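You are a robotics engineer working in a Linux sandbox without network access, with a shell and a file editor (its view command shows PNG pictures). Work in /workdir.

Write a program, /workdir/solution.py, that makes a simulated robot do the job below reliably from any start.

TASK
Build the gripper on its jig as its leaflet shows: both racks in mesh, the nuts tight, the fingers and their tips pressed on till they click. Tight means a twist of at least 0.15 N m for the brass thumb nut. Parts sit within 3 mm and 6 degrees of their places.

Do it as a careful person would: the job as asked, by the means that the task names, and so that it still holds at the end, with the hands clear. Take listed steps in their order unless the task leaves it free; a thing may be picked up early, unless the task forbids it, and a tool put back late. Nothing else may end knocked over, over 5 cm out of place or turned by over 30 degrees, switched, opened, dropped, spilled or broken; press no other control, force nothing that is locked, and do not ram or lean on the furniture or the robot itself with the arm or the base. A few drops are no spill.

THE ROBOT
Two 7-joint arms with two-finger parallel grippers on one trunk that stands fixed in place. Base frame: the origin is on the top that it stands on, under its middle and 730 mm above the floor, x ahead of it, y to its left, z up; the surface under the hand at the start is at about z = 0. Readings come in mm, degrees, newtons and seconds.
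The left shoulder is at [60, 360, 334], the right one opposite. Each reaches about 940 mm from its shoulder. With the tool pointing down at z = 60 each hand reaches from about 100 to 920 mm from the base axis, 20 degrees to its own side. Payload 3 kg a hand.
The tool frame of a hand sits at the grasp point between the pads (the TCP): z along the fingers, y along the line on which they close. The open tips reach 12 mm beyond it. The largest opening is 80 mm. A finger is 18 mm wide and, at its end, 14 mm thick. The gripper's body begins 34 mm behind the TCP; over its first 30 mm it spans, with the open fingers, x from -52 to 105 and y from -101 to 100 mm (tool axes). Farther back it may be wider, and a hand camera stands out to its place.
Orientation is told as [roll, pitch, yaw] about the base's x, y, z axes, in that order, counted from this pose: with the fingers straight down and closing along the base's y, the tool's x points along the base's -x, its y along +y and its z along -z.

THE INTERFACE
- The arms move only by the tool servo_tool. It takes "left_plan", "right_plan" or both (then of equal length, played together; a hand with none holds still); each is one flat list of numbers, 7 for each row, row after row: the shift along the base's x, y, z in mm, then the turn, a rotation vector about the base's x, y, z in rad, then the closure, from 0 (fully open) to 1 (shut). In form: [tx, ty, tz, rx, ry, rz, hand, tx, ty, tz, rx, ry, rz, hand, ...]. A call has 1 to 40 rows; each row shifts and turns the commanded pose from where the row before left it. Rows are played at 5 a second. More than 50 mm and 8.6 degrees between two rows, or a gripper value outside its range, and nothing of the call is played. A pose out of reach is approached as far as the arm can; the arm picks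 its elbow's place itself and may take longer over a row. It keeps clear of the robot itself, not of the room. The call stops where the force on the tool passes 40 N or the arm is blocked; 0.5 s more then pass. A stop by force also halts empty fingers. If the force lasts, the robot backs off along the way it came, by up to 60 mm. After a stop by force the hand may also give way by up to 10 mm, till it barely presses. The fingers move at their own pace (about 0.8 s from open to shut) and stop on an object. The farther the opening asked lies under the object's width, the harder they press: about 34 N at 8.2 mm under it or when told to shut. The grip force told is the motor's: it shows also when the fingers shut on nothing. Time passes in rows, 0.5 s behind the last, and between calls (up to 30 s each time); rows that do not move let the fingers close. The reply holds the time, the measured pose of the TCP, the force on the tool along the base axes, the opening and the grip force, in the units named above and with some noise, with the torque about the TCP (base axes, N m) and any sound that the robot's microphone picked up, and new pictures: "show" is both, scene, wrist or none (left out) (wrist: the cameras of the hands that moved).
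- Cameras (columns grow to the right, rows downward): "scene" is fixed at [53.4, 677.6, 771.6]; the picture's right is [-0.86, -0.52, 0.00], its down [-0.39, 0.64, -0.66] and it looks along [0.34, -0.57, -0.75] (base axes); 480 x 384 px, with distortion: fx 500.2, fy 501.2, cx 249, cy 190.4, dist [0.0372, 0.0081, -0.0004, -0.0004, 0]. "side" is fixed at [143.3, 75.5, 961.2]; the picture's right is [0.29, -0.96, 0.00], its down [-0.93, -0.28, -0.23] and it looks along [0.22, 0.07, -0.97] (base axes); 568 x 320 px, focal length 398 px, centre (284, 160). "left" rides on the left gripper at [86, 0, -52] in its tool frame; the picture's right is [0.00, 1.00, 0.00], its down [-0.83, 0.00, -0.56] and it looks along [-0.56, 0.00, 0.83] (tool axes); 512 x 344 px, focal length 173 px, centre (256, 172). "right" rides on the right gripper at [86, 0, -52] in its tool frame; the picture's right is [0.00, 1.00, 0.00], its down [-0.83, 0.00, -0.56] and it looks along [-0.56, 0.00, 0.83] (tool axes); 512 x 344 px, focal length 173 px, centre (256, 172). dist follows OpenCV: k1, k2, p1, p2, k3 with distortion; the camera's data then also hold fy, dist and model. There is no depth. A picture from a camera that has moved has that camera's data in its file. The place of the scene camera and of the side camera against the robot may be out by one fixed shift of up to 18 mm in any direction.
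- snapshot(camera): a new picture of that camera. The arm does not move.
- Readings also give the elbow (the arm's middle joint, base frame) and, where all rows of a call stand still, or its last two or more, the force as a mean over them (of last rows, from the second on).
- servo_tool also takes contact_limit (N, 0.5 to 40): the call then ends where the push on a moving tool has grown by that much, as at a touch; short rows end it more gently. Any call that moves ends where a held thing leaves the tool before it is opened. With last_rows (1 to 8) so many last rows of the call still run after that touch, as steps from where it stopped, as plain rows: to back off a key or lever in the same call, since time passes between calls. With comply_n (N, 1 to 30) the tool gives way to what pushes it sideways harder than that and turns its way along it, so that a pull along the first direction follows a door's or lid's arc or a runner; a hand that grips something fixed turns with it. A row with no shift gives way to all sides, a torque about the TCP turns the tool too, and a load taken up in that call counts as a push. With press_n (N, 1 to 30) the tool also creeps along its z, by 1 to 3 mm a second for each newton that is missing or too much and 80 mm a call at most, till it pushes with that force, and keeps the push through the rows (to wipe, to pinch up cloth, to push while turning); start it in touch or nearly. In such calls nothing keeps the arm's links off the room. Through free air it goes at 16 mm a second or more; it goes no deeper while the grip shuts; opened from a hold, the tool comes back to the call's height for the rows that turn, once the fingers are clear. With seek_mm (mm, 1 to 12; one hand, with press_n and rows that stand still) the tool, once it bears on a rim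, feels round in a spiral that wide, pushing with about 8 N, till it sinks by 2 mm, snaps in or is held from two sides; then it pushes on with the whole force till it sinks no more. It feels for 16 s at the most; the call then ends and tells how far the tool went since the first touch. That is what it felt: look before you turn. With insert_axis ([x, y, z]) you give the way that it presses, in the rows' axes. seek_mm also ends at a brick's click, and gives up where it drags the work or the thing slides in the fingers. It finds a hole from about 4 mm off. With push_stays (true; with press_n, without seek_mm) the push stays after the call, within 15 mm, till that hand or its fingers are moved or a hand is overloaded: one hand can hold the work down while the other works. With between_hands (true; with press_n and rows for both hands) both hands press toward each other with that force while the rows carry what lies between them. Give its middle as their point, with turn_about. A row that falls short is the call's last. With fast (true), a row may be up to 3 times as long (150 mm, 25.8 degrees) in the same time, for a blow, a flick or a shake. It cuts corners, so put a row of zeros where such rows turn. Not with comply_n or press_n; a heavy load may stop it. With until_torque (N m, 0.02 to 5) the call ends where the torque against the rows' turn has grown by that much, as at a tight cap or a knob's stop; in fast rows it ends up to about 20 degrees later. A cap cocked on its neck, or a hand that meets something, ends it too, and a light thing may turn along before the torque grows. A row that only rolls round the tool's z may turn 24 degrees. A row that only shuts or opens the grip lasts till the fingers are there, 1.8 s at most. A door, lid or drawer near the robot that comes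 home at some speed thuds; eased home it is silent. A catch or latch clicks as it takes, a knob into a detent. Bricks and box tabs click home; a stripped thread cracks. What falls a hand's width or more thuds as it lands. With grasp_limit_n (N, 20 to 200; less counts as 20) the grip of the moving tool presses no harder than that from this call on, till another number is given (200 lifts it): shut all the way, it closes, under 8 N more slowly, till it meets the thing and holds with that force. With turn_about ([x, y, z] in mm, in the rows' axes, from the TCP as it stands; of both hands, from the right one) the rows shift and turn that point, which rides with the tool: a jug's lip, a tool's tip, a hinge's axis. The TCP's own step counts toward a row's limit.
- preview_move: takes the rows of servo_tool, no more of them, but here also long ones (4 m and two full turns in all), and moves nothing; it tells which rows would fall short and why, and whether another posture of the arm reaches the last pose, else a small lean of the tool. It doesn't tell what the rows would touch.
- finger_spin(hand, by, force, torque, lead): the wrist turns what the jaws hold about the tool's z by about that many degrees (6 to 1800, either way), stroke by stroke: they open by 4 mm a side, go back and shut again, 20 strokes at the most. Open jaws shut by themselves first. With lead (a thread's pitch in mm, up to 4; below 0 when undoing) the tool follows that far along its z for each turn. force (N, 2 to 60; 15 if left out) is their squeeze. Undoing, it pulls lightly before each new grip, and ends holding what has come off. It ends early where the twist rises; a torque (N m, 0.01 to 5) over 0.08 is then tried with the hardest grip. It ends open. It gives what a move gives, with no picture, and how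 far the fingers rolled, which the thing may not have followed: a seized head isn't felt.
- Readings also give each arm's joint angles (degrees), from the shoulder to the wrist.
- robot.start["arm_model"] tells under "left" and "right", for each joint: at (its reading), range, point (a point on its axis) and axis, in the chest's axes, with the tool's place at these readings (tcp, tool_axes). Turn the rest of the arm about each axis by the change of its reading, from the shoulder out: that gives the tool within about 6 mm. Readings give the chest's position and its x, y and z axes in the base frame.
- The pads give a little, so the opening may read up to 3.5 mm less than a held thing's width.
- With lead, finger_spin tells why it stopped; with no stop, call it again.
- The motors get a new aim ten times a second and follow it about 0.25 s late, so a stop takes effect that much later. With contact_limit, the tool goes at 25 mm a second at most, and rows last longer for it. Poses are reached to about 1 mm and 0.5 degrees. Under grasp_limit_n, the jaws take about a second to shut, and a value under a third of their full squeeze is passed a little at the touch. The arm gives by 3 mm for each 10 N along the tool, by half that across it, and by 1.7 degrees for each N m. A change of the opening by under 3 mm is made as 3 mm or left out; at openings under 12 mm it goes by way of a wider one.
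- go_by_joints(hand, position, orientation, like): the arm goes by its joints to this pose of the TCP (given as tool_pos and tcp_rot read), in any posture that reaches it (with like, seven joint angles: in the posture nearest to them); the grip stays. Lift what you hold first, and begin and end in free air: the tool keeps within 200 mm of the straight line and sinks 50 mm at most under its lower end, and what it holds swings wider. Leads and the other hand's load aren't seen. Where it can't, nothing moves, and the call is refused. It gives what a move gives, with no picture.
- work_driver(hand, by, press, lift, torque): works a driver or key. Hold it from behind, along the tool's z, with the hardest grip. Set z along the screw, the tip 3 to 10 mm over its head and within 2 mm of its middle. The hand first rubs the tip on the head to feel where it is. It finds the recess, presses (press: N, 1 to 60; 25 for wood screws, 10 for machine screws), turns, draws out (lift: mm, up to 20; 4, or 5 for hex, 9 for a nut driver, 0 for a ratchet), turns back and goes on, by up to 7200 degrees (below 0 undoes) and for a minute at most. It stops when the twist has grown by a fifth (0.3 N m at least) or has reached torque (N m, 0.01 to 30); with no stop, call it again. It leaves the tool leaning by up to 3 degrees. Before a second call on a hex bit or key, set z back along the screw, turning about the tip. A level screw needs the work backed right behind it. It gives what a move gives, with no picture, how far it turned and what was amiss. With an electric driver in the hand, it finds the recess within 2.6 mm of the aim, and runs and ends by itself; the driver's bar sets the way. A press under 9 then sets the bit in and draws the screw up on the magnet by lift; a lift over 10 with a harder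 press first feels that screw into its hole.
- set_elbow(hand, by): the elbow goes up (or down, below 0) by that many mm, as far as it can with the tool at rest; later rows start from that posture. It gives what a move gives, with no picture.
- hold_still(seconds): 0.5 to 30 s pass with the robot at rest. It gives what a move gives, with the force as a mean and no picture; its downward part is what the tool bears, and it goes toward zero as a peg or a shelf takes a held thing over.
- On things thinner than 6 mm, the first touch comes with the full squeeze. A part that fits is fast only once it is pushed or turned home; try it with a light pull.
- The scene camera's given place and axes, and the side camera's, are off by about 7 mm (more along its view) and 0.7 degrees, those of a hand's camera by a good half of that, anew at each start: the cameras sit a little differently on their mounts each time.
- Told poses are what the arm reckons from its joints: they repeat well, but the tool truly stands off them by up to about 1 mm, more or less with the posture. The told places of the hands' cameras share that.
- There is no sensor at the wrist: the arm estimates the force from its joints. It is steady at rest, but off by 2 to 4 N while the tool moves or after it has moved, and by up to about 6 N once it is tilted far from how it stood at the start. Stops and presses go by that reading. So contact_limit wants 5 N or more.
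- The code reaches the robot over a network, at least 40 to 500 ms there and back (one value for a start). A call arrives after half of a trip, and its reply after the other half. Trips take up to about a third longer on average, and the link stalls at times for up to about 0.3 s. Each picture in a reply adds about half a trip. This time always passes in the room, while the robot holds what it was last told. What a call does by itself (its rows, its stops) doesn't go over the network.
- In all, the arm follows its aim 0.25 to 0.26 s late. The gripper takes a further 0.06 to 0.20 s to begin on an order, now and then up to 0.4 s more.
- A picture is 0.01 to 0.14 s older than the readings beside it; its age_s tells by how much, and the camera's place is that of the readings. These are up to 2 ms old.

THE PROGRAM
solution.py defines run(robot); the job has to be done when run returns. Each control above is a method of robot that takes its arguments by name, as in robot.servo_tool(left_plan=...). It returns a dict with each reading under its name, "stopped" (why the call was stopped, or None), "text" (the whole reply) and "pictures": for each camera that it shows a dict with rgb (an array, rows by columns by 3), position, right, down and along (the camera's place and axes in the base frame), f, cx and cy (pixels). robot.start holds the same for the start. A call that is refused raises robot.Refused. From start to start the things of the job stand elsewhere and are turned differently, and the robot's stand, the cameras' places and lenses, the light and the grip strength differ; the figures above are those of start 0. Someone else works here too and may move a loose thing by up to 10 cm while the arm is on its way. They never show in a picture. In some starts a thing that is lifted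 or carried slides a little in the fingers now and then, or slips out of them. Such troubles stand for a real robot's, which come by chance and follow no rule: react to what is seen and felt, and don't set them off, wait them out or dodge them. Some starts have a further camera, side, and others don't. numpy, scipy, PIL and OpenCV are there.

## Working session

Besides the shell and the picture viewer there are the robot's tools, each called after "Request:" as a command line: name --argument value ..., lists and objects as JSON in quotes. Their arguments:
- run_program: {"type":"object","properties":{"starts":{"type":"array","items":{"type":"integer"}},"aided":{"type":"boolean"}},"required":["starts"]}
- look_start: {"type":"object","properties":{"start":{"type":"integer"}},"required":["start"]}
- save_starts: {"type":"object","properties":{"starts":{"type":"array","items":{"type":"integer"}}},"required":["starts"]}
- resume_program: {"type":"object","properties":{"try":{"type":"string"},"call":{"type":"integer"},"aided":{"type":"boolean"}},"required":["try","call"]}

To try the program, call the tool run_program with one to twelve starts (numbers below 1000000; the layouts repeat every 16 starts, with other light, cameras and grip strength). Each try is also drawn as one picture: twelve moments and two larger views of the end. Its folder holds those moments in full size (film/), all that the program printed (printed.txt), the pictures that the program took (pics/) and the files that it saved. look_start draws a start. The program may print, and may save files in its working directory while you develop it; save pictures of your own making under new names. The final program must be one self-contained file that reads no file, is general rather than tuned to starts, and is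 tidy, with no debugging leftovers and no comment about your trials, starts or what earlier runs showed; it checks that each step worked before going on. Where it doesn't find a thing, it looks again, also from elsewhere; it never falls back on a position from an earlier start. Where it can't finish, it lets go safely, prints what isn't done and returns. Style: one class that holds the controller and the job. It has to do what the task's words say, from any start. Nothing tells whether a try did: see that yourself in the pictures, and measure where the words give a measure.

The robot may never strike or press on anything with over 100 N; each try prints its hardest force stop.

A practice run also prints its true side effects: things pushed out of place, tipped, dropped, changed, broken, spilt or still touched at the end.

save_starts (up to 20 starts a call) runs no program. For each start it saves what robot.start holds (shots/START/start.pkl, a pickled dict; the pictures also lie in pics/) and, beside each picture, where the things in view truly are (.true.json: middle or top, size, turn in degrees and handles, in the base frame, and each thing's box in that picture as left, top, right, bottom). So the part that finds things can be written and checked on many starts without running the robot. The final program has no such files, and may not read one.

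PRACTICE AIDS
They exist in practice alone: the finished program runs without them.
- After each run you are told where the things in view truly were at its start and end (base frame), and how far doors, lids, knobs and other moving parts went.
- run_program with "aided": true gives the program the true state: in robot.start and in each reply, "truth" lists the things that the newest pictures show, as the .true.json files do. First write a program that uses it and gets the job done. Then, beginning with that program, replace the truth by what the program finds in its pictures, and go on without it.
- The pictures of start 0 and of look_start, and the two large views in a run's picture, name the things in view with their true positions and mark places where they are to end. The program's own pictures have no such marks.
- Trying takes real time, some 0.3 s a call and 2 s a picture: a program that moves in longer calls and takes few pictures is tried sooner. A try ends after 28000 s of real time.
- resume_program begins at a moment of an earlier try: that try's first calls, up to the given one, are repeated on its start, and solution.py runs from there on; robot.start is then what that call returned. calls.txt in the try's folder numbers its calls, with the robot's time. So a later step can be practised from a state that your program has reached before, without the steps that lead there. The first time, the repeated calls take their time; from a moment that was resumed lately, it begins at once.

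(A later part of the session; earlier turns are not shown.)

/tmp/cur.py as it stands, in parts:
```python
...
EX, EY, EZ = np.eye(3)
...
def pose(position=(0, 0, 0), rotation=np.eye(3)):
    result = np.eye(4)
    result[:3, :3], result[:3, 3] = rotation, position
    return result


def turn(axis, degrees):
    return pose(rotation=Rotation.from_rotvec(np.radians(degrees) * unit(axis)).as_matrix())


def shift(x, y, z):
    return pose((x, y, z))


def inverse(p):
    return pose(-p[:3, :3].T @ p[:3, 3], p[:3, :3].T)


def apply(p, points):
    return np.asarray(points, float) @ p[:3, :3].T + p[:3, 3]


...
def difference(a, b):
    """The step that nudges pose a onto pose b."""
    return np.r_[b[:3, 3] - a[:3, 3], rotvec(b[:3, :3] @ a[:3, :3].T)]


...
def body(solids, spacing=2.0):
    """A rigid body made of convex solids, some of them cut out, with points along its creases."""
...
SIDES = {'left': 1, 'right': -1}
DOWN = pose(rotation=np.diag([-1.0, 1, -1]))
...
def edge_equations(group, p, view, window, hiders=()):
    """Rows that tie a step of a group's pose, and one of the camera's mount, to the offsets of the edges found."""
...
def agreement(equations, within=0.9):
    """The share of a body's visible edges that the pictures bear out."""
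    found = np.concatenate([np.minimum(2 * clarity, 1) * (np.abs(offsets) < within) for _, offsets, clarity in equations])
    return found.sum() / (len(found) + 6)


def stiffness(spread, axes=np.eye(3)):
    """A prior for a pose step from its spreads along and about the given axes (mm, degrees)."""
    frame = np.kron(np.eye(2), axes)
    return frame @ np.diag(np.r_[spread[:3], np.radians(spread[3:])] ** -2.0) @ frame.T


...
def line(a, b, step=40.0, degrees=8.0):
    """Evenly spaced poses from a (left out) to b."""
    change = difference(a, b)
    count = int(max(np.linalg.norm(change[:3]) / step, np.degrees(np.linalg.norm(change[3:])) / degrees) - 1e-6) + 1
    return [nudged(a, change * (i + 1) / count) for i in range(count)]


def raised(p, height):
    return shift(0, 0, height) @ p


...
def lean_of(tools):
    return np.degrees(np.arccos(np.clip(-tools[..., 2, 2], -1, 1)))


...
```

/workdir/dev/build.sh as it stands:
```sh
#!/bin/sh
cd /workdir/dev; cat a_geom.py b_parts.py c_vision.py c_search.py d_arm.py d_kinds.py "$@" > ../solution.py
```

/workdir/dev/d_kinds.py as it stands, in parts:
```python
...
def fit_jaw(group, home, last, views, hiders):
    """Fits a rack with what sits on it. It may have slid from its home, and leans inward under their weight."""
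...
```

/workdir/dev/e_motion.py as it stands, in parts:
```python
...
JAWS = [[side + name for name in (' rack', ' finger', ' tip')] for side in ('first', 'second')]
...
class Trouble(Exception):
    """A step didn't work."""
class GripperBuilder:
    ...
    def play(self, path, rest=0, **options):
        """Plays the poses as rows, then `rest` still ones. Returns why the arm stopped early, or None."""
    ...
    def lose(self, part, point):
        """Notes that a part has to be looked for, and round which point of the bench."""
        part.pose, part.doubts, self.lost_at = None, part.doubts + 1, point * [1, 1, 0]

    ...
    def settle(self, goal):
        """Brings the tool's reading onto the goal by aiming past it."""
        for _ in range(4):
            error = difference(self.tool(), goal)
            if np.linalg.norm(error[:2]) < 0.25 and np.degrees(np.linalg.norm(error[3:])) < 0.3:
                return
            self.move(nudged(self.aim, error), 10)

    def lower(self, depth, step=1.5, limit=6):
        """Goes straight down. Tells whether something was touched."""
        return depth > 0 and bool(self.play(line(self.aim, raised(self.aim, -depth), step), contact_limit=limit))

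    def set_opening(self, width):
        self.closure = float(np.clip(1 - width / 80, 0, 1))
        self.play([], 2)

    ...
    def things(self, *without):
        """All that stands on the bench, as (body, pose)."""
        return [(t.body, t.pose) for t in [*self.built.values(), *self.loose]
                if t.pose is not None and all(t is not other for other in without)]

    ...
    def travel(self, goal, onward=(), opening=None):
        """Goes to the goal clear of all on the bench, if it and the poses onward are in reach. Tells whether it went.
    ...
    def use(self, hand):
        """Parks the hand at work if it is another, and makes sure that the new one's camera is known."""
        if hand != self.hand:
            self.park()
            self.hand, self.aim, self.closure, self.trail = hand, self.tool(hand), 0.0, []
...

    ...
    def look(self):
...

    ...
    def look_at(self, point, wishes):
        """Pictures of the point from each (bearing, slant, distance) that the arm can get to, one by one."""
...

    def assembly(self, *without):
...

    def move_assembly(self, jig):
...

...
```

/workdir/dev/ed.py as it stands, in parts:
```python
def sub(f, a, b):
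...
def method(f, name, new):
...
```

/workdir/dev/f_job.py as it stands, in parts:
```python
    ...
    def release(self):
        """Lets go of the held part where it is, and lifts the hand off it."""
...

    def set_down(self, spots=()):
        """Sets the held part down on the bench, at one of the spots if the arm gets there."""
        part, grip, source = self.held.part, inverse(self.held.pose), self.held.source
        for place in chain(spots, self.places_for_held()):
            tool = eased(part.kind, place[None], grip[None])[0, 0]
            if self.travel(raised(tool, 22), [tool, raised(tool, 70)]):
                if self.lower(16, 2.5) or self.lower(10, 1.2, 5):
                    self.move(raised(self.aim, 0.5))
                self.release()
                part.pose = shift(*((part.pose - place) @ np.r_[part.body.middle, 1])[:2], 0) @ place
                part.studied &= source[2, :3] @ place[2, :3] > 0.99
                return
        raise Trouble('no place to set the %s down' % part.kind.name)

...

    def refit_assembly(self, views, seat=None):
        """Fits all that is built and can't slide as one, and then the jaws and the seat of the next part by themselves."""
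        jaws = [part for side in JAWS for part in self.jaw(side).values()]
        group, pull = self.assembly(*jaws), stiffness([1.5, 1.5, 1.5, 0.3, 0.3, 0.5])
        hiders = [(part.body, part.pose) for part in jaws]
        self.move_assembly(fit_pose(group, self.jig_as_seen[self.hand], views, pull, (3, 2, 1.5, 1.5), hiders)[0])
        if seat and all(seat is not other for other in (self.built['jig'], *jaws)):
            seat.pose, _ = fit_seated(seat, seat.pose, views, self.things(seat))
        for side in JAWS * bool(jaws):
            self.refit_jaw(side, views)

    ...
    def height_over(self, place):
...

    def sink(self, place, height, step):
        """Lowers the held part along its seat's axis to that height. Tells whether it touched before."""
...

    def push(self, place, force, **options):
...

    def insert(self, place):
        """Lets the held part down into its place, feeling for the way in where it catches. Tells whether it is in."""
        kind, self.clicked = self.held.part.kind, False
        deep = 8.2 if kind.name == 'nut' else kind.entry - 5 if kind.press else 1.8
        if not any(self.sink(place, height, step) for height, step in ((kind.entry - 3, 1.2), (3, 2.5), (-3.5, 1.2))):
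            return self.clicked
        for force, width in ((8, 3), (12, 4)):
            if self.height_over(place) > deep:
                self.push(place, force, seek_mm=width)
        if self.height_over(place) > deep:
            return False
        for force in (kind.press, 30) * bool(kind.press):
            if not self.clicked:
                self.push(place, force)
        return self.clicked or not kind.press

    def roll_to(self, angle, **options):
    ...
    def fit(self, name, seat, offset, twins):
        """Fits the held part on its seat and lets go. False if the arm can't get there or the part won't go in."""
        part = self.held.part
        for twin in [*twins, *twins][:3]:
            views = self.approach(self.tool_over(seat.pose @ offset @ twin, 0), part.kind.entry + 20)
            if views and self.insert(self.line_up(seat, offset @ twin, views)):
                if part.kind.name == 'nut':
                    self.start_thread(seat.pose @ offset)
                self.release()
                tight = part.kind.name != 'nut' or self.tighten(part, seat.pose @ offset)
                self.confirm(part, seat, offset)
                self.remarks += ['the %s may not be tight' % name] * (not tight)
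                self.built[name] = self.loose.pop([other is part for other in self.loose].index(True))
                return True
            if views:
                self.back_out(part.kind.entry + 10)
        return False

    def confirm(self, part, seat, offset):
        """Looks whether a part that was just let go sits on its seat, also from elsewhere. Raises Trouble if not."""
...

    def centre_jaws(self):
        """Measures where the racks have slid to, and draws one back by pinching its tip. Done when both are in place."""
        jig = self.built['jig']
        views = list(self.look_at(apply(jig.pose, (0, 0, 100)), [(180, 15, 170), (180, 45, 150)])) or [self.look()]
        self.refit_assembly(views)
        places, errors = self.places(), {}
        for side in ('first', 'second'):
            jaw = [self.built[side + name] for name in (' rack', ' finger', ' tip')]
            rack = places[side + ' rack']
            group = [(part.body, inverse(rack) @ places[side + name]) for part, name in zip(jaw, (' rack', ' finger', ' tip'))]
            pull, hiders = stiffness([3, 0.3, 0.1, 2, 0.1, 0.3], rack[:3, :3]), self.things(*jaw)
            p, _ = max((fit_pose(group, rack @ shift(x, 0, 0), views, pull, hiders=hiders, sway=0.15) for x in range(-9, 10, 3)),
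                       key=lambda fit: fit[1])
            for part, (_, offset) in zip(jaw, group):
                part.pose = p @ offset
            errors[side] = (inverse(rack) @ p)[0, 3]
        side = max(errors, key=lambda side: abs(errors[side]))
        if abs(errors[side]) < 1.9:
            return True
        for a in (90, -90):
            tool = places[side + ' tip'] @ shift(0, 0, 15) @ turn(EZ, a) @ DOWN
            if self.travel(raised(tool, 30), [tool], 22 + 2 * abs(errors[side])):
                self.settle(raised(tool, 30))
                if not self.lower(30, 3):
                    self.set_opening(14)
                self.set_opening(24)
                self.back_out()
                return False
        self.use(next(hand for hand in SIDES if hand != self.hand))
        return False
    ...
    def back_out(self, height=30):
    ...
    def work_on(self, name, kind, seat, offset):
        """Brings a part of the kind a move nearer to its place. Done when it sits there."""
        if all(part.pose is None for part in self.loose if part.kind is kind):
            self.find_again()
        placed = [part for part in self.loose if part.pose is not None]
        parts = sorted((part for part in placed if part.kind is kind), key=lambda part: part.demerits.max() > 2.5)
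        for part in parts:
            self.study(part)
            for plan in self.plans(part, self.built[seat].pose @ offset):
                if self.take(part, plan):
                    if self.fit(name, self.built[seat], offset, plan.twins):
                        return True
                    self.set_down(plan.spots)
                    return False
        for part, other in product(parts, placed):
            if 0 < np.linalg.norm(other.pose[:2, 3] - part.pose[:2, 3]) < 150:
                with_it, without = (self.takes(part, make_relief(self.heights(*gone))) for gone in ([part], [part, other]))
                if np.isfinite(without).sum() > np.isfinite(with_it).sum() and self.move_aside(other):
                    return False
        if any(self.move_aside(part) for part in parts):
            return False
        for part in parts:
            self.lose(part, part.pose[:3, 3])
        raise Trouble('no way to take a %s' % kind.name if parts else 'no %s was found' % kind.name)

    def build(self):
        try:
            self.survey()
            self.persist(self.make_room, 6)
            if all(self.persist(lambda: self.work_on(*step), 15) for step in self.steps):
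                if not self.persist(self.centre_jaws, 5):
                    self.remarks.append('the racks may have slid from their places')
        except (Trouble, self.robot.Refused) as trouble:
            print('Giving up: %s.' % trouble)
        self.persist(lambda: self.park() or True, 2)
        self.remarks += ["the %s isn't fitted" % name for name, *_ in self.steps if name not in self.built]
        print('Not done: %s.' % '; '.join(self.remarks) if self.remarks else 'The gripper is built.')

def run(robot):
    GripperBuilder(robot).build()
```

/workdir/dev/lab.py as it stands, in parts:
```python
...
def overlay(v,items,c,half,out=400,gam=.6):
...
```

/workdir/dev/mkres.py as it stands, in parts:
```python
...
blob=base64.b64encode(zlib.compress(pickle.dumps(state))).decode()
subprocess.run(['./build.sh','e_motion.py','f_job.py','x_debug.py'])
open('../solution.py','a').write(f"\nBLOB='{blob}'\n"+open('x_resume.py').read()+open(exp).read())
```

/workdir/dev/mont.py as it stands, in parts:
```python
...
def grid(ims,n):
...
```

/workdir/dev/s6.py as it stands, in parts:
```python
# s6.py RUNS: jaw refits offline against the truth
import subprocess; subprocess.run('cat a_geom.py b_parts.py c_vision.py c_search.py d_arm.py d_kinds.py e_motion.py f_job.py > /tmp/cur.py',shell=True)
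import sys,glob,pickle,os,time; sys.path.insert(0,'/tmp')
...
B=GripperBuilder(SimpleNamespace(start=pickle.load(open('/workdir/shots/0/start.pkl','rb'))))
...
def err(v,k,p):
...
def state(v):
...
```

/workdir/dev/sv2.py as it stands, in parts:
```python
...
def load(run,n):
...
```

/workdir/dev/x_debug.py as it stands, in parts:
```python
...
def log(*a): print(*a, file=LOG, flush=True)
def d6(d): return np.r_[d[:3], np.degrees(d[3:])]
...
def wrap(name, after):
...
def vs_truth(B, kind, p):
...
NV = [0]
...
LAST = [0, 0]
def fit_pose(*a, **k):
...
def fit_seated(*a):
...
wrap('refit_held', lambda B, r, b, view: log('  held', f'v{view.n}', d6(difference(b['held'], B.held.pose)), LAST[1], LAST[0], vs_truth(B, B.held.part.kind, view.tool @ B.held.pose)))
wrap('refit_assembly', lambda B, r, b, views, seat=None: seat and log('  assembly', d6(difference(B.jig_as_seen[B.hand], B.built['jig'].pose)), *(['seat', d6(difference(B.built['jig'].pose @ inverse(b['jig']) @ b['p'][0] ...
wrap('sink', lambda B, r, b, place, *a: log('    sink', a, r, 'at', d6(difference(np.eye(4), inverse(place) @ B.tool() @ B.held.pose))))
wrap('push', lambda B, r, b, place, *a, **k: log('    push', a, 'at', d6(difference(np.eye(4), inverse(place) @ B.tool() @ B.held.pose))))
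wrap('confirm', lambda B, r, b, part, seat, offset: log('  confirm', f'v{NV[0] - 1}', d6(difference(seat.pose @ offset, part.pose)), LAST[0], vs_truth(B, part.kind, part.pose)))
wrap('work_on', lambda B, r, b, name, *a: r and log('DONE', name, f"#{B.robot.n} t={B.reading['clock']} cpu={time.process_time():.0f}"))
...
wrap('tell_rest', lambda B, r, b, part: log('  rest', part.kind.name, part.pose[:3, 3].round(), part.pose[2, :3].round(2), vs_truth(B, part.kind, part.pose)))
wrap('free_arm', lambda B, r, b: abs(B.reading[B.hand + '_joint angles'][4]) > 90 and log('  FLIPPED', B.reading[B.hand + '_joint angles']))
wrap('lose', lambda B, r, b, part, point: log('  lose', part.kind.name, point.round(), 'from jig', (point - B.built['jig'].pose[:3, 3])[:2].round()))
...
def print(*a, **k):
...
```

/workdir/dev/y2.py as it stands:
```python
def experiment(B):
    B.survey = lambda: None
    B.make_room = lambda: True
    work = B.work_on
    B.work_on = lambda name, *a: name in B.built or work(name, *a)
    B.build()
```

```bash
cd /workdir/dev; grep -B12 "passed its limit" ../runs/024_start52/log.txt | grep -E "take|refit" | cut -c1-200; python3 - <<'EOF'
from ed import *
method('f_job.py', 'refit_assembly', '''    def refit_assembly(self, views, seat=None, newest=None):
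        """Fits all that is built and can't slide as one, and then the seat of the next part and the jaws by themselves."""
        jaws = [part for names in JAWS for part in self.jaw(names)]
        group, pull = self.assembly(newest, *jaws), stiffness([1.5, 1.5, 1.5, 0.3, 0.3, 0.5])
        hiders = [(part.body, part.pose) for part in [newest, *jaws] if part]
        self.move_assembly(fit_pose(group, self.jig_as_seen[self.hand], views, pull, (3, 2, 1.5, 1.5), hiders)[0])
        if seat and all(seat is not other for other in (self.built['jig'], *jaws)):
            seat.pose, _ = fit_seated(seat, seat.pose, views, self.things(seat))
        for names in JAWS * bool(jaws):
            jaw, places = self.jaw(names), self.places()
            group = [(part.body, inverse(places[names[0]]) @ places[name]) for part, name in zip(jaw, names)]
            p, _ = fit_jaw(group, places[names[0]], jaw[0].pose, views, self.things(*jaw))
            for part, (_, offset) in zip(jaw, group):
                part.pose = p @ offset
''')
method('f_job.py', 'refit_jaw', '')
method('f_job.py', 'jaw', '''    def jaw(self, names):
        """A rack and what sits on it, once the cover holds the racks in."""
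        return [self.built[name] for name in names if name in self.built and 'cover' in self.built]
''')
method('f_job.py', 'insert', '''    def insert(self, place):
        """Lets the held part down into its place, feeling for the way in where it catches. Tells whether it is in."""
        kind, self.clicked = self.held.part.kind, False
        deep = 8.2 if kind.name == 'nut' else kind.entry - 5 if kind.press else 1.8
        if not any(self.sink(place, height, step) for height, step in ((kind.entry - 3, 1.2), (3, 2.5), (-3.5, 1.2))):
            return self.clicked
        for force, width in ((8, 3), (12, 4))[:1 if kind.press else 2]:
            if self.height_over(place) > deep:
                self.push(place, force, seek_mm=width)
        if not -4.5 < self.height_over(place) <= deep:
            return False
        for force in (kind.press, 30) * bool(kind.press):
            if not self.clicked:
                self.push(place, force)
        return self.clicked or not kind.press
''')
sub('f_job.py', '''                self.confirm(part, seat, offset)
                self.remarks += ['the %s may not be tight' % name] * (not tight)
                self.built[name] = self.loose.pop([other is part for other in self.loose].index(True))
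                return True
''', '''                self.built[name] = self.loose.pop([other is part for other in self.loose].index(True))
                if not self.sits(part, seat, offset):
                    self.loose.append(self.built.pop(name))
                    raise Trouble("the %s doesn't sit in its place" % name)
                self.remarks += ['the %s may not be tight' % name] * (not tight)
                return True
''')
method('f_job.py', 'confirm', '''    def sits(self, part, seat, offset):
        """Looks whether a part that was just let go sits on its seat, if need be also from elsewhere."""
        views, heights = [], np.arange(0, part.kind.entry + 3, 3)
        around = self.look_at(apply(seat.pose @ offset, part.body.middle), [(bearing, 40, 150) for bearing in (180, 270, 90)])
        for view in chain([self.look()], around):
            views.append(view)
            self.refit_assembly(views, seat, part)
            goal = seat.pose @ offset
            part.pose, agreed = fit_seated(part, goal, views, self.things(part), heights if len(views) > 1 else (0,))
            error = difference(np.eye(4), inverse(goal) @ part.pose)
            if agreed > 0.45 and np.linalg.norm(error[int(part.kind.play[0] > 1):3]) < 2.5:
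                return True
        if agreed < 0.35:
            self.lose(part, goal[:3, 3])
        return agreed >= 0.35 and abs(error[2]) < 2
''')
method('f_job.py', 'centre_jaws', '''    def centre_jaws(self):
        """Measures where the racks have slid to, and draws one back by its tip. Done when both are in place."""
        middle = apply(self.built['jig'].pose, (0, 0, 100))
        self.refit_assembly(list(self.look_at(middle, [(180, 15, 170), (180, 45, 150)])) or [self.look()])
        places = self.places()
        slid, rack, tip = max((((inverse(places[rack]) @ self.built[rack].pose)[0, 3], rack, tip) for rack, _, tip in JAWS),
                              key=lambda one: abs(one[0]))
        if abs(slid) < 1.5:
            return True
        for a in (0, 180):
            tool = pose(apply(self.built[tip].pose, (0, 0, 16)), (places[tip] @ turn(EZ, a) @ DOWN)[:3, :3])
            if self.travel(raised(tool, 30), [tool], 36):
                self.settle(raised(tool, 30))
                if not self.lower(30, 3):
                    self.set_opening(22)
                    self.play(line(self.aim, shift(*-slid * places[rack][:3, 0]) @ self.aim, 1.5), 2, contact_limit=15)
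                self.set_opening(36)
                self.back_out()
                return False
        self.use(next(hand for hand in SIDES if hand != self.hand))
        return False
''')
sub('f_job.py', '''                self.release()
                part.pose = shift(*((part.pose - place) @ np.r_[part.body.middle, 1])[:2], 0) @ place
''', '''                self.release()
                foot = part.body.hull[apply(part.pose, part.body.hull)[:, 2].argmin()]
                part.pose = shift(*(apply(part.pose, foot) - apply(place, foot))[:2], 0) @ place
''')
sub('f_job.py', '''        if all(part.pose is None for part in self.loose if part.kind is kind):''', '''        if name in self.built:
            return True
        if all(part.pose is None for part in self.loose if part.kind is kind):''')
sub('f_job.py', "\ndef run(robot):", "\n\ndef run(robot):")
sub('x_debug.py', "wrap('confirm', lambda B, r, b, part, seat, offset: log('  confirm', f'v{NV[0] - 1}', d6(difference(seat.pose @ offset, part.pose)), LAST[0], vs_truth(B, part.kind, part.pose)))",
 "wrap('sits', lambda B, r, b, part, seat, offset: log('  confirm', r, f'v{NV[0] - 1}', part.pose is not None and d6(difference(seat.pose @ offset, part.pose)), LAST[0], vs_truth(B, part.kind, part.pose)))")
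sub('x_debug.py', "wrap('refit_assembly', lambda B, r, b, views, seat=None: seat and", "wrap('refit_assembly', lambda B, r, b, views, seat=None, newest=None: seat and")
sub('x_debug.py', "wrap('free_arm', lambda B, r, b: abs(B.reading[B.hand + '_joint angles'][4]) > 90 and log('  FLIPPED', B.reading[B.hand + '_joint angles']))",
 "wrap('approach', lambda B, r, b, *a: r and lean_of(B.tool()) < 25 and abs(B.reading[B.hand + '_joint angles'][4]) > 90 and log('  FLIPPED', B.reading[B.hand + '_joint angles']))")
s = open('y2.py').read()
EOF
./build.sh e_motion.py f_job.py x_debug.py; cd ..; python3 -c "import solution"; rm -f log.txt; grep -n "v16[0-9] \|v17[0-2] " runs/024_start54/log.txt | head -3; grep -n "snapshot" runs/024_start54/calls.txt | awk -F: '{print $2}' | sed -n '166,170p'
```

```text
  refit pinion v81 [-0.2 -0.6  0.1 -0.  -0.  -0. ] 0.83 est-true [-0.4  0.6  0.5] yaw 18.0/61.0 tilt 0.0/0
  refit pinion v83 [-0.1  0.5 -0.1  0.  -0.   0. ] 0.83 est-true [-0.5  1.   0.4] yaw 24.3/61.0 tilt 0.0/0
  take True 1  lean 7.0 w 13.0 spot [] #466
658:  study tip v163 est-true [-0.6  0.6 -0.1] yaw 23.5/-124.0 tilt 90.0/90
659:  refit tip v165 [ 0.3 -0.1  0.2 -0.  -0.   0.7] 0.82 est-true [-0.5  0.5  0.2] yaw 0.6/-124.0 tilt 90.0/90
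661:  held v167 [-0.  -0.  -0.1 -0.   0.   0. ] 0.41 0.33 est-true [0.1 0.7 0.4] yaw -90.9/90.0 tilt 1.8/2
1531 1820.3 s snapshot
1543 1840.9 s snapshot
1546 1844.6 s snapshot
1550 1848.8 s snapshot
1564 1892.8 s snapshot
```

```bash
cd /workdir/dev; grep snapshot ../runs/024_start54/calls.txt | sed -n '185p'; python3 mkres.py 024_start54 184 y2.py
```

```text
1632 2042.0 s snapshot
```

Request:
resume_program --try "024_start54" --call 1632 --aided true

```text
start 54: the program ran to its end; ended at 2243 s after 118 calls; force stops 1, the hardest at 42 N; side effects: none; picture: runs/027_start54/film.png
truly, at the start (base frame, mm): gear motor middle [141.0, 240.0, 32.0], turned 67.0 degrees; motor housing middle [378.0, 382.0, 18.0], turned -101.0 degrees; rack guide middle [365.0, 265.0, 7.0], turned 37.0 degrees; brass pinion middle [284.0, 160.0, 12.0], turned 88.0 degrees; slotted cover middle [388.0, -80.0, 3.0], turned -76.0 degrees; toothed rack middle [210.0, 313.0, 16.0], turned -169.0 degrees; toothed rack middle [393.0, 32.0, 16.0], turned 138.0 degrees; brass thumb nut middle [290.0, 42.0, 8.0], turned -117.0 degrees; gripper finger middle [467.0, 168.0, 9.0], turned 133.0 degrees; rubber fingertip middle [246.0, -67.0, 8.0], turned 121.0 degrees; brass thumb nut middle [230.0, -113.0, 8.0], turned 32.0 degrees; gripper finger middle [141.0, 93.0, 6.0], turned 47.0 degrees; rubber fingertip middle [493.0, -181.0, 8.0], turned -124.0 degrees; gripper leaflet middle [643.0, 144.0, 133.0], turned -90.0 degrees; idler wheel middle [487.0, -280.0, 6.0], turned -90.0 degrees; can motor middle [507.0, -360.0, 20.0], turned -90.0 degrees
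truly, at the end (base frame, mm): gear motor middle [397.0, 124.0, 52.0], turned -56.0 degrees; motor housing middle [397.0, 125.0, 44.0], turned -90.0 degrees; rack guide middle [398.0, 125.0, 68.0], turned -91.0 degrees; brass pinion middle [397.0, 125.0, 77.0], turned 99.0 degrees; slotted cover middle [398.0, 125.0, 78.0], turned -90.0 degrees; toothed rack middle [411.0, 110.0, 81.0], turned 89.0 degrees; toothed rack middle [385.0, 139.0, 81.0], turned -90.0 degrees; brass thumb nut middle [430.0, 125.0, 89.0], turned -160.0 degrees; gripper finger middle [394.0, 160.0, 116.0], turned -90.0 degrees; rubber fingertip middle [394.0, 95.0, 141.0], turned -91.0 degrees; brass thumb nut middle [364.0, 125.0, 89.0], turned -121.0 degrees; gripper finger middle [401.0, 90.0, 116.0], turned 89.0 degrees; rubber fingertip middle [402.0, 155.0, 141.0], turned 90.0 degrees; turntable base middle [407.0, -545.0, 48.0], turned -90.0 degrees; black knurled nut middle [257.0, -540.0, 8.0], turned -90.0 degrees; drive roller middle [257.0, -485.0, 7.0], turned -90.0 degrees
The gripper is built.
```

```bash
cd /workdir; cat runs/027*/log.txt | cut -c1-250; sed -n '/v81 /,/v83 /p' runs/024_start52/log.txt | cut -c1-200
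```

```text
    shade 1.0041125
    shade 1.115366
    shade 0.9947566
  study tip v3 est-true [ 0.1 -0.2  1. ] yaw 120.6/120.0 tilt 0.0/0
  refit tip v5 [ 0.4 -0.1  1.  -0.  -0.  -0. ] 0.76 est-true [ 0.5 -0.3  1.9] yaw 120.5/120.0 tilt 0.0/0
  take True 0  lean 22.0 w 23.8 spot [] #29
  held v7 [ 0.1 -0.1  0.2  0.1 -0.  -0.1] 0.56 0.35 est-true [-0.2  0.   1.6] yaw 89.2/89.0 tilt 4.0/4
  assembly [ 0.8 -2.1 -0.3 -0.1 -0.1  0. ] seat [  2.7 -18.7  -0.3   0.4   7.8   0.8] 0.76
    sink (22, 3) False at [ 1.1  0.7 22.5 -0.2  0.2  0.3]
  held v8 [-0.1 -0.  -0.2  0.1  0.  -0.1] 0.5 0.22 est-true [-0.3 -0.2  2. ] yaw 90.2/90.0 tilt 3.3/3
  assembly [ 0.8 -2.2 -0.5 -0.1 -0.1  0. ] seat [ 0.2 -0.1 -0.   0.1  0.6 -0.1] 0.76
    sink (14, 1.2) True at [ 0.2 -0.3 18.8  0.1 -0.3 -0.1]
   #44 8 3 z 153.9 F [-0.2, 0.0, -0.9] w 24.6 | the left tool went since the first touch: [-1.3, 0.0, -10.4] stopped in row 10: it sank and bears again, or is held from two sides
    push (8,) at [ 0.4  0.2  8.  -0.2 -0.8  0. ]
   #45 28 z 148.3 F [-1.2, 6.2, 27.1] w 24.6 | heard: snap
    push (28,) at [-0.1 -1.8  2.6 -0.1 -0.9  0. ]
  assembly [ 0.5 -2.3 -0.7 -0.1 -0.1 -0. ] seat [-0.2 -0.4  0.2  0.3 -0.1  0. ] 0.67
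  confirm True v9 [-0.  -0.3  0.2  0.2  0.2  0.1] 0.58 est-true [ 0.5 -2.3 -1.8] yaw 89.8/90.0 tilt 4.1/3
DONE second tip #48 t=2127.4 cpu=15
centre False v11 #68 [(array([16.7, -0.8,  0.2, -3.8,  0.3,  0.1]), 'est-true [0.3 0.1 1.4] yaw 89.7/89.0 tilt 3.4/4'), (array([20.1, -0. ,  0.1, -3.5,  1.1,  0. ]), 'est-true [ 0.2 -6.6  1.5] yaw -90.3/-90.0 tilt 4.1/4')]
centre False v13 #88 [(array([16.4, -0.2,  0.1, -0.8,  0.3, -0.3]), 'est-true [ 0.  15.9  1.3] yaw 89.5/90.0 tilt 0.8/2'), (array([14.2,  0.3,  0.1, -3.5,  0.5, -0.5]), 'est-true [ 1.1 -9.4  1.4] yaw -90.8/-91.0 tilt 3.7/4')]
centre False v15 #105 [(array([ 0.4, -0.6,  0.2, -1.9, -0.1,  0.2]), 'est-true [ 0.1 -0.1  1.7] yaw 90.0/89.0 tilt 1.7/3'), (array([ 5. ,  0.2,  0.1, -3.4,  0.6, -0.3]), 'est-true [ 0.2 -3.2  1.5] yaw -90.6/-90.0 tilt 3.6/3')]
centre True v17 #113 [(array([ 0.5, -0.5,  0.2, -2.5, -0.2, -0.2]), 'est-true [-0.4 -0.   1.9] yaw 89.6/89.0 tilt 2.5/3'), (array([ 1.3,  0.3,  0.2, -4.3,  0.2,  0.1]), 'est-true [0.2 0.7 1.7] yaw -90.1/-90.0 tilt 4.3/3')]
PRINT The gripper is built. v17 agreed 0.61
  refit pinion v81 [-0.2 -0.6  0.1 -0.  -0.  -0. ] 0.83 est-true [-0.4  0.6  0.5] yaw 18.0/61.0 tilt 0.0/0
  study pinion v81 est-true [-0.4  0.6  0.5] yaw 24.3/61.0 tilt 0.0/0
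  refit pinion v83 [-0.1  0.5 -0.1  0.  -0.   0. ] 0.83 est-true [-0.5  1.   0.4] yaw 24.3/61.0 tilt 0.0/0
```

```bash
cd /workdir/dev; cat > s7.py <<'EOF'
from s6 import *
run=sys.argv[1]; vs=[load(run,int(n)) for n in sys.argv[2:]]; state(vs[0])
B.refit_assembly(vs); places=B.places()
for names in JAWS:
    jaw=B.jaw(names); group=[(part.body, inverse(places[names[0]]) @ places[name]) for part, name in zip(jaw, names)]
    print(names[0], 'fit', (inverse(places[names[0]])@jaw[0].pose)[:3,3], err(vs[-1],'rack',jaw[0].pose))
    for a in (0,-2,-4):
        print(a,' '.join('%2.0f'%(100*agreement([edge_equations(group,places[names[0]]@shift(x,0,0)@turn(EX,a),v,1.5,B.things(*jaw)) for v in vs])) for x in np.arange(-10.5,26,1.5)))
EOF
python3 s7.py 027 10 11; python3 s7.py 027 12 13;  python3 s7.py 027 14 15; python3 s7.py 027 16 17; python3 - <<'EOF'
from sv2 import *
ims=[]
for n in (12,13,14,15):
    v=load('027',n); j=[p for k,p,b in v.things if k=='jig'][0]
    ims.append(overlay(v,[],apply(j,(0,0,110)),75,500))
cv2.imwrite('../v/a.png',grid(ims,2))
EOF
```

```text
first rack fit [16.9 -0.7  0.2] [0.3 0.1 1.4]
0  9  8 11 12 11 11 13 12 11 12  9  9 10 14 12 15 20 33 48 44 36 26 21 16 17
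-2  8  8 10 12  9 11 13 11 10 10  8  8  8 11 10 12 15 30 47 41 31 21 18 12 14
-4 10  7  9 12 11 11 12 10 11  8  6  8  7 10  8 10 15 28 38 37 25 16 14 10 13
second rack fit [20.1 -0.   0.1] [0.3 0.4 1.5]
0  8  9  8 10  9 13 12 12 13 21 15 12 11  9 14 10  9  7  7 10 22 42 24 15 13
-2  6  5  5  7  6 11  9 11 11 21 12 11 10  6 12  7  7  5  5  7 22 44 18 10 11
-4  9  7  7 10  9 13 12 14 15 23 16 15 12 10 14 14 11 10 11 14 29 52 27 18 18
first rack fit [16.4 -0.2  0.1] [ 0.  -0.1  1.2]
0  9  6 10 13 11  9 14 12 12  7  7 11  9 10 11 15 20 39 55 43 28 21 21 22 15
-2  8  6  9 13 11  9 13 11 11 10  8  9  9 12 12 16 22 39 60 44 32 25 25 23 16
-4  7  5  7 11 10  8 11 13 11  8  7  7  7  9  7 10 15 33 48 42 27 21 19 16 13
second rack fit [14.2  0.2  0.1] [ 0.1 -0.4  1.3]
0  8 13 16 14 19 18 14 14 11 12 14 12 11 10 10 17 37 44 28 17 17 15 16 15 14
-2  8 11 15 12 21 17 15 14 12 13 12 11 11 10  9 16 39 47 25 12 14 13 17 17 13
-4  9 13 17 13 22 15 15 15 12 13 14 14 12 13 13 20 43 52 28 14 17 16 18 20 13
first rack fit [ 0.5 -0.6  0.3] [ 0.1 -0.1  1.7]
0 11 16 15 17 24 25 31 58 27 31 24 18 18 16 12 12 14 12 10 27 20 21 11 15 10
-2  9 12 12 12 19 20 22 50 29 25 22 16 14 12  9  8 12  9  7 27 21 22 11 15  9
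-4  7 11  9 11 16 18 22 37 31 29 23 20 15 15 12 11 13 12 11 30 27 25 15 14 12
second rack fit [5.  0.2 0.1] [ 1.2 -0.2  1.5]
0 10 12 11 13 11 12 13 12 15 21 30 38 35 20 16 15 13 11 15 27 19 18 20 21 19
-2  8 12 10 10  9  8 12 10 15 19 29 37 24 18 12 11  8  6 12 24 14 14 22 20 17
-4 11 14 14 12 15 15 17 16 23 25 41 54 28 23 14 14 14 11 18 25 18 18 22 22 19
first rack fit [ 0.5 -0.5  0.2] [-0.3 -0.   1.9]
0 10 14 19 14 21 18 27 43 35 25 19 15 16 18 14 10 15 14 12 17 18 16 14 13 13
-2  7 13 19 14 18 16 26 48 31 22 18 14 14 16 11 11 13 11 12 19 16 18 14 14 15
-4  7 13 16 11 13 12 22 39 26 19 17 13 14 15 14 14 19 12 10 19 19 16 18 15 16
second rack fit [1.2 0.3 0.2] [0.2 0.7 1.7]
0 11  9  8 10 10 14 19 17 31 25 25 17 12 14 14 11 10 14  9 14 19 13 12 12 13
-2 10  8  9 10 12 12 15 19 31 33 14 12  9 11 12  8  9 11  9 11 17 16 14 10 14
-4 10 10 14 17 15 16 24 26 52 24 15 16 12 13 15  9 10 12  9  8 17 18 11 10 15
```

View /workdir/v/a.png

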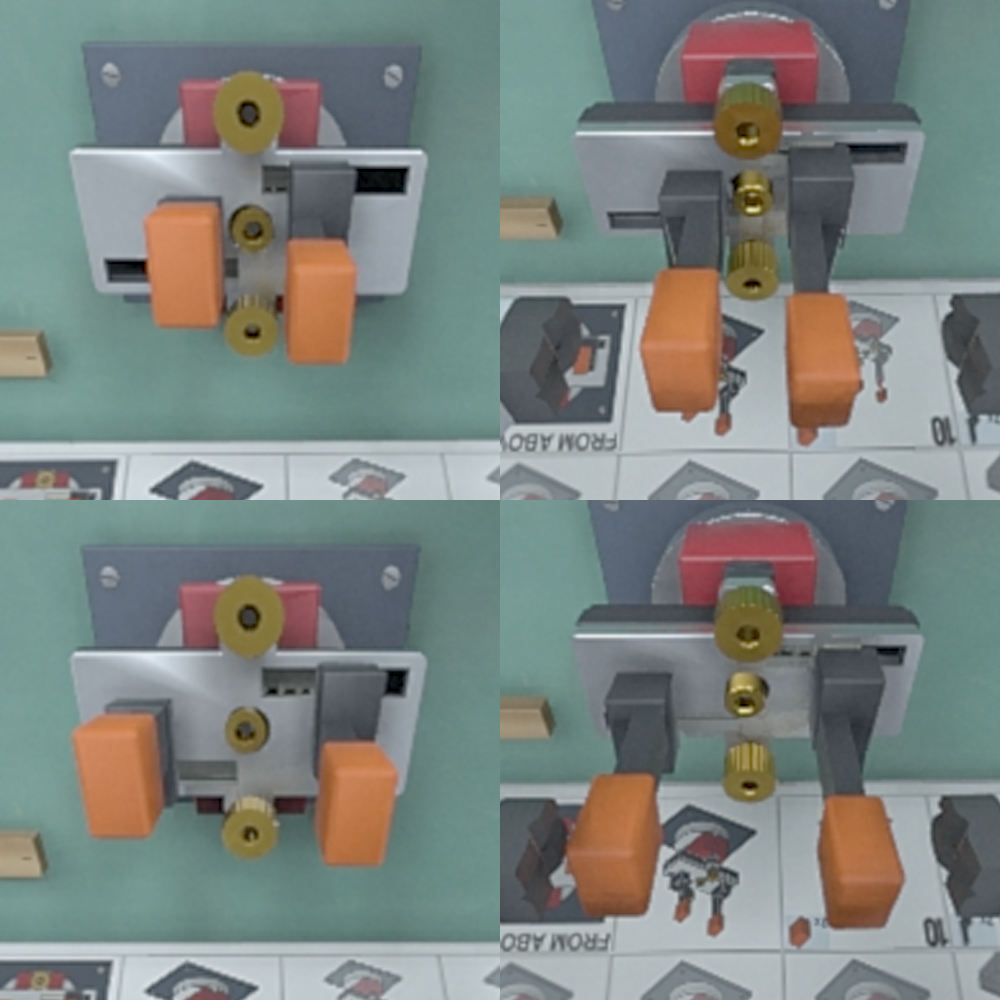

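```bash
cd /workdir/dev; sed -i 's/self.persist(self.centre_jaws, 5)/self.persist(self.centre_jaws, 8)/' f_job.py; ./build.sh e_motion.py f_job.py x_debug.py
```

```text
(no output)
```

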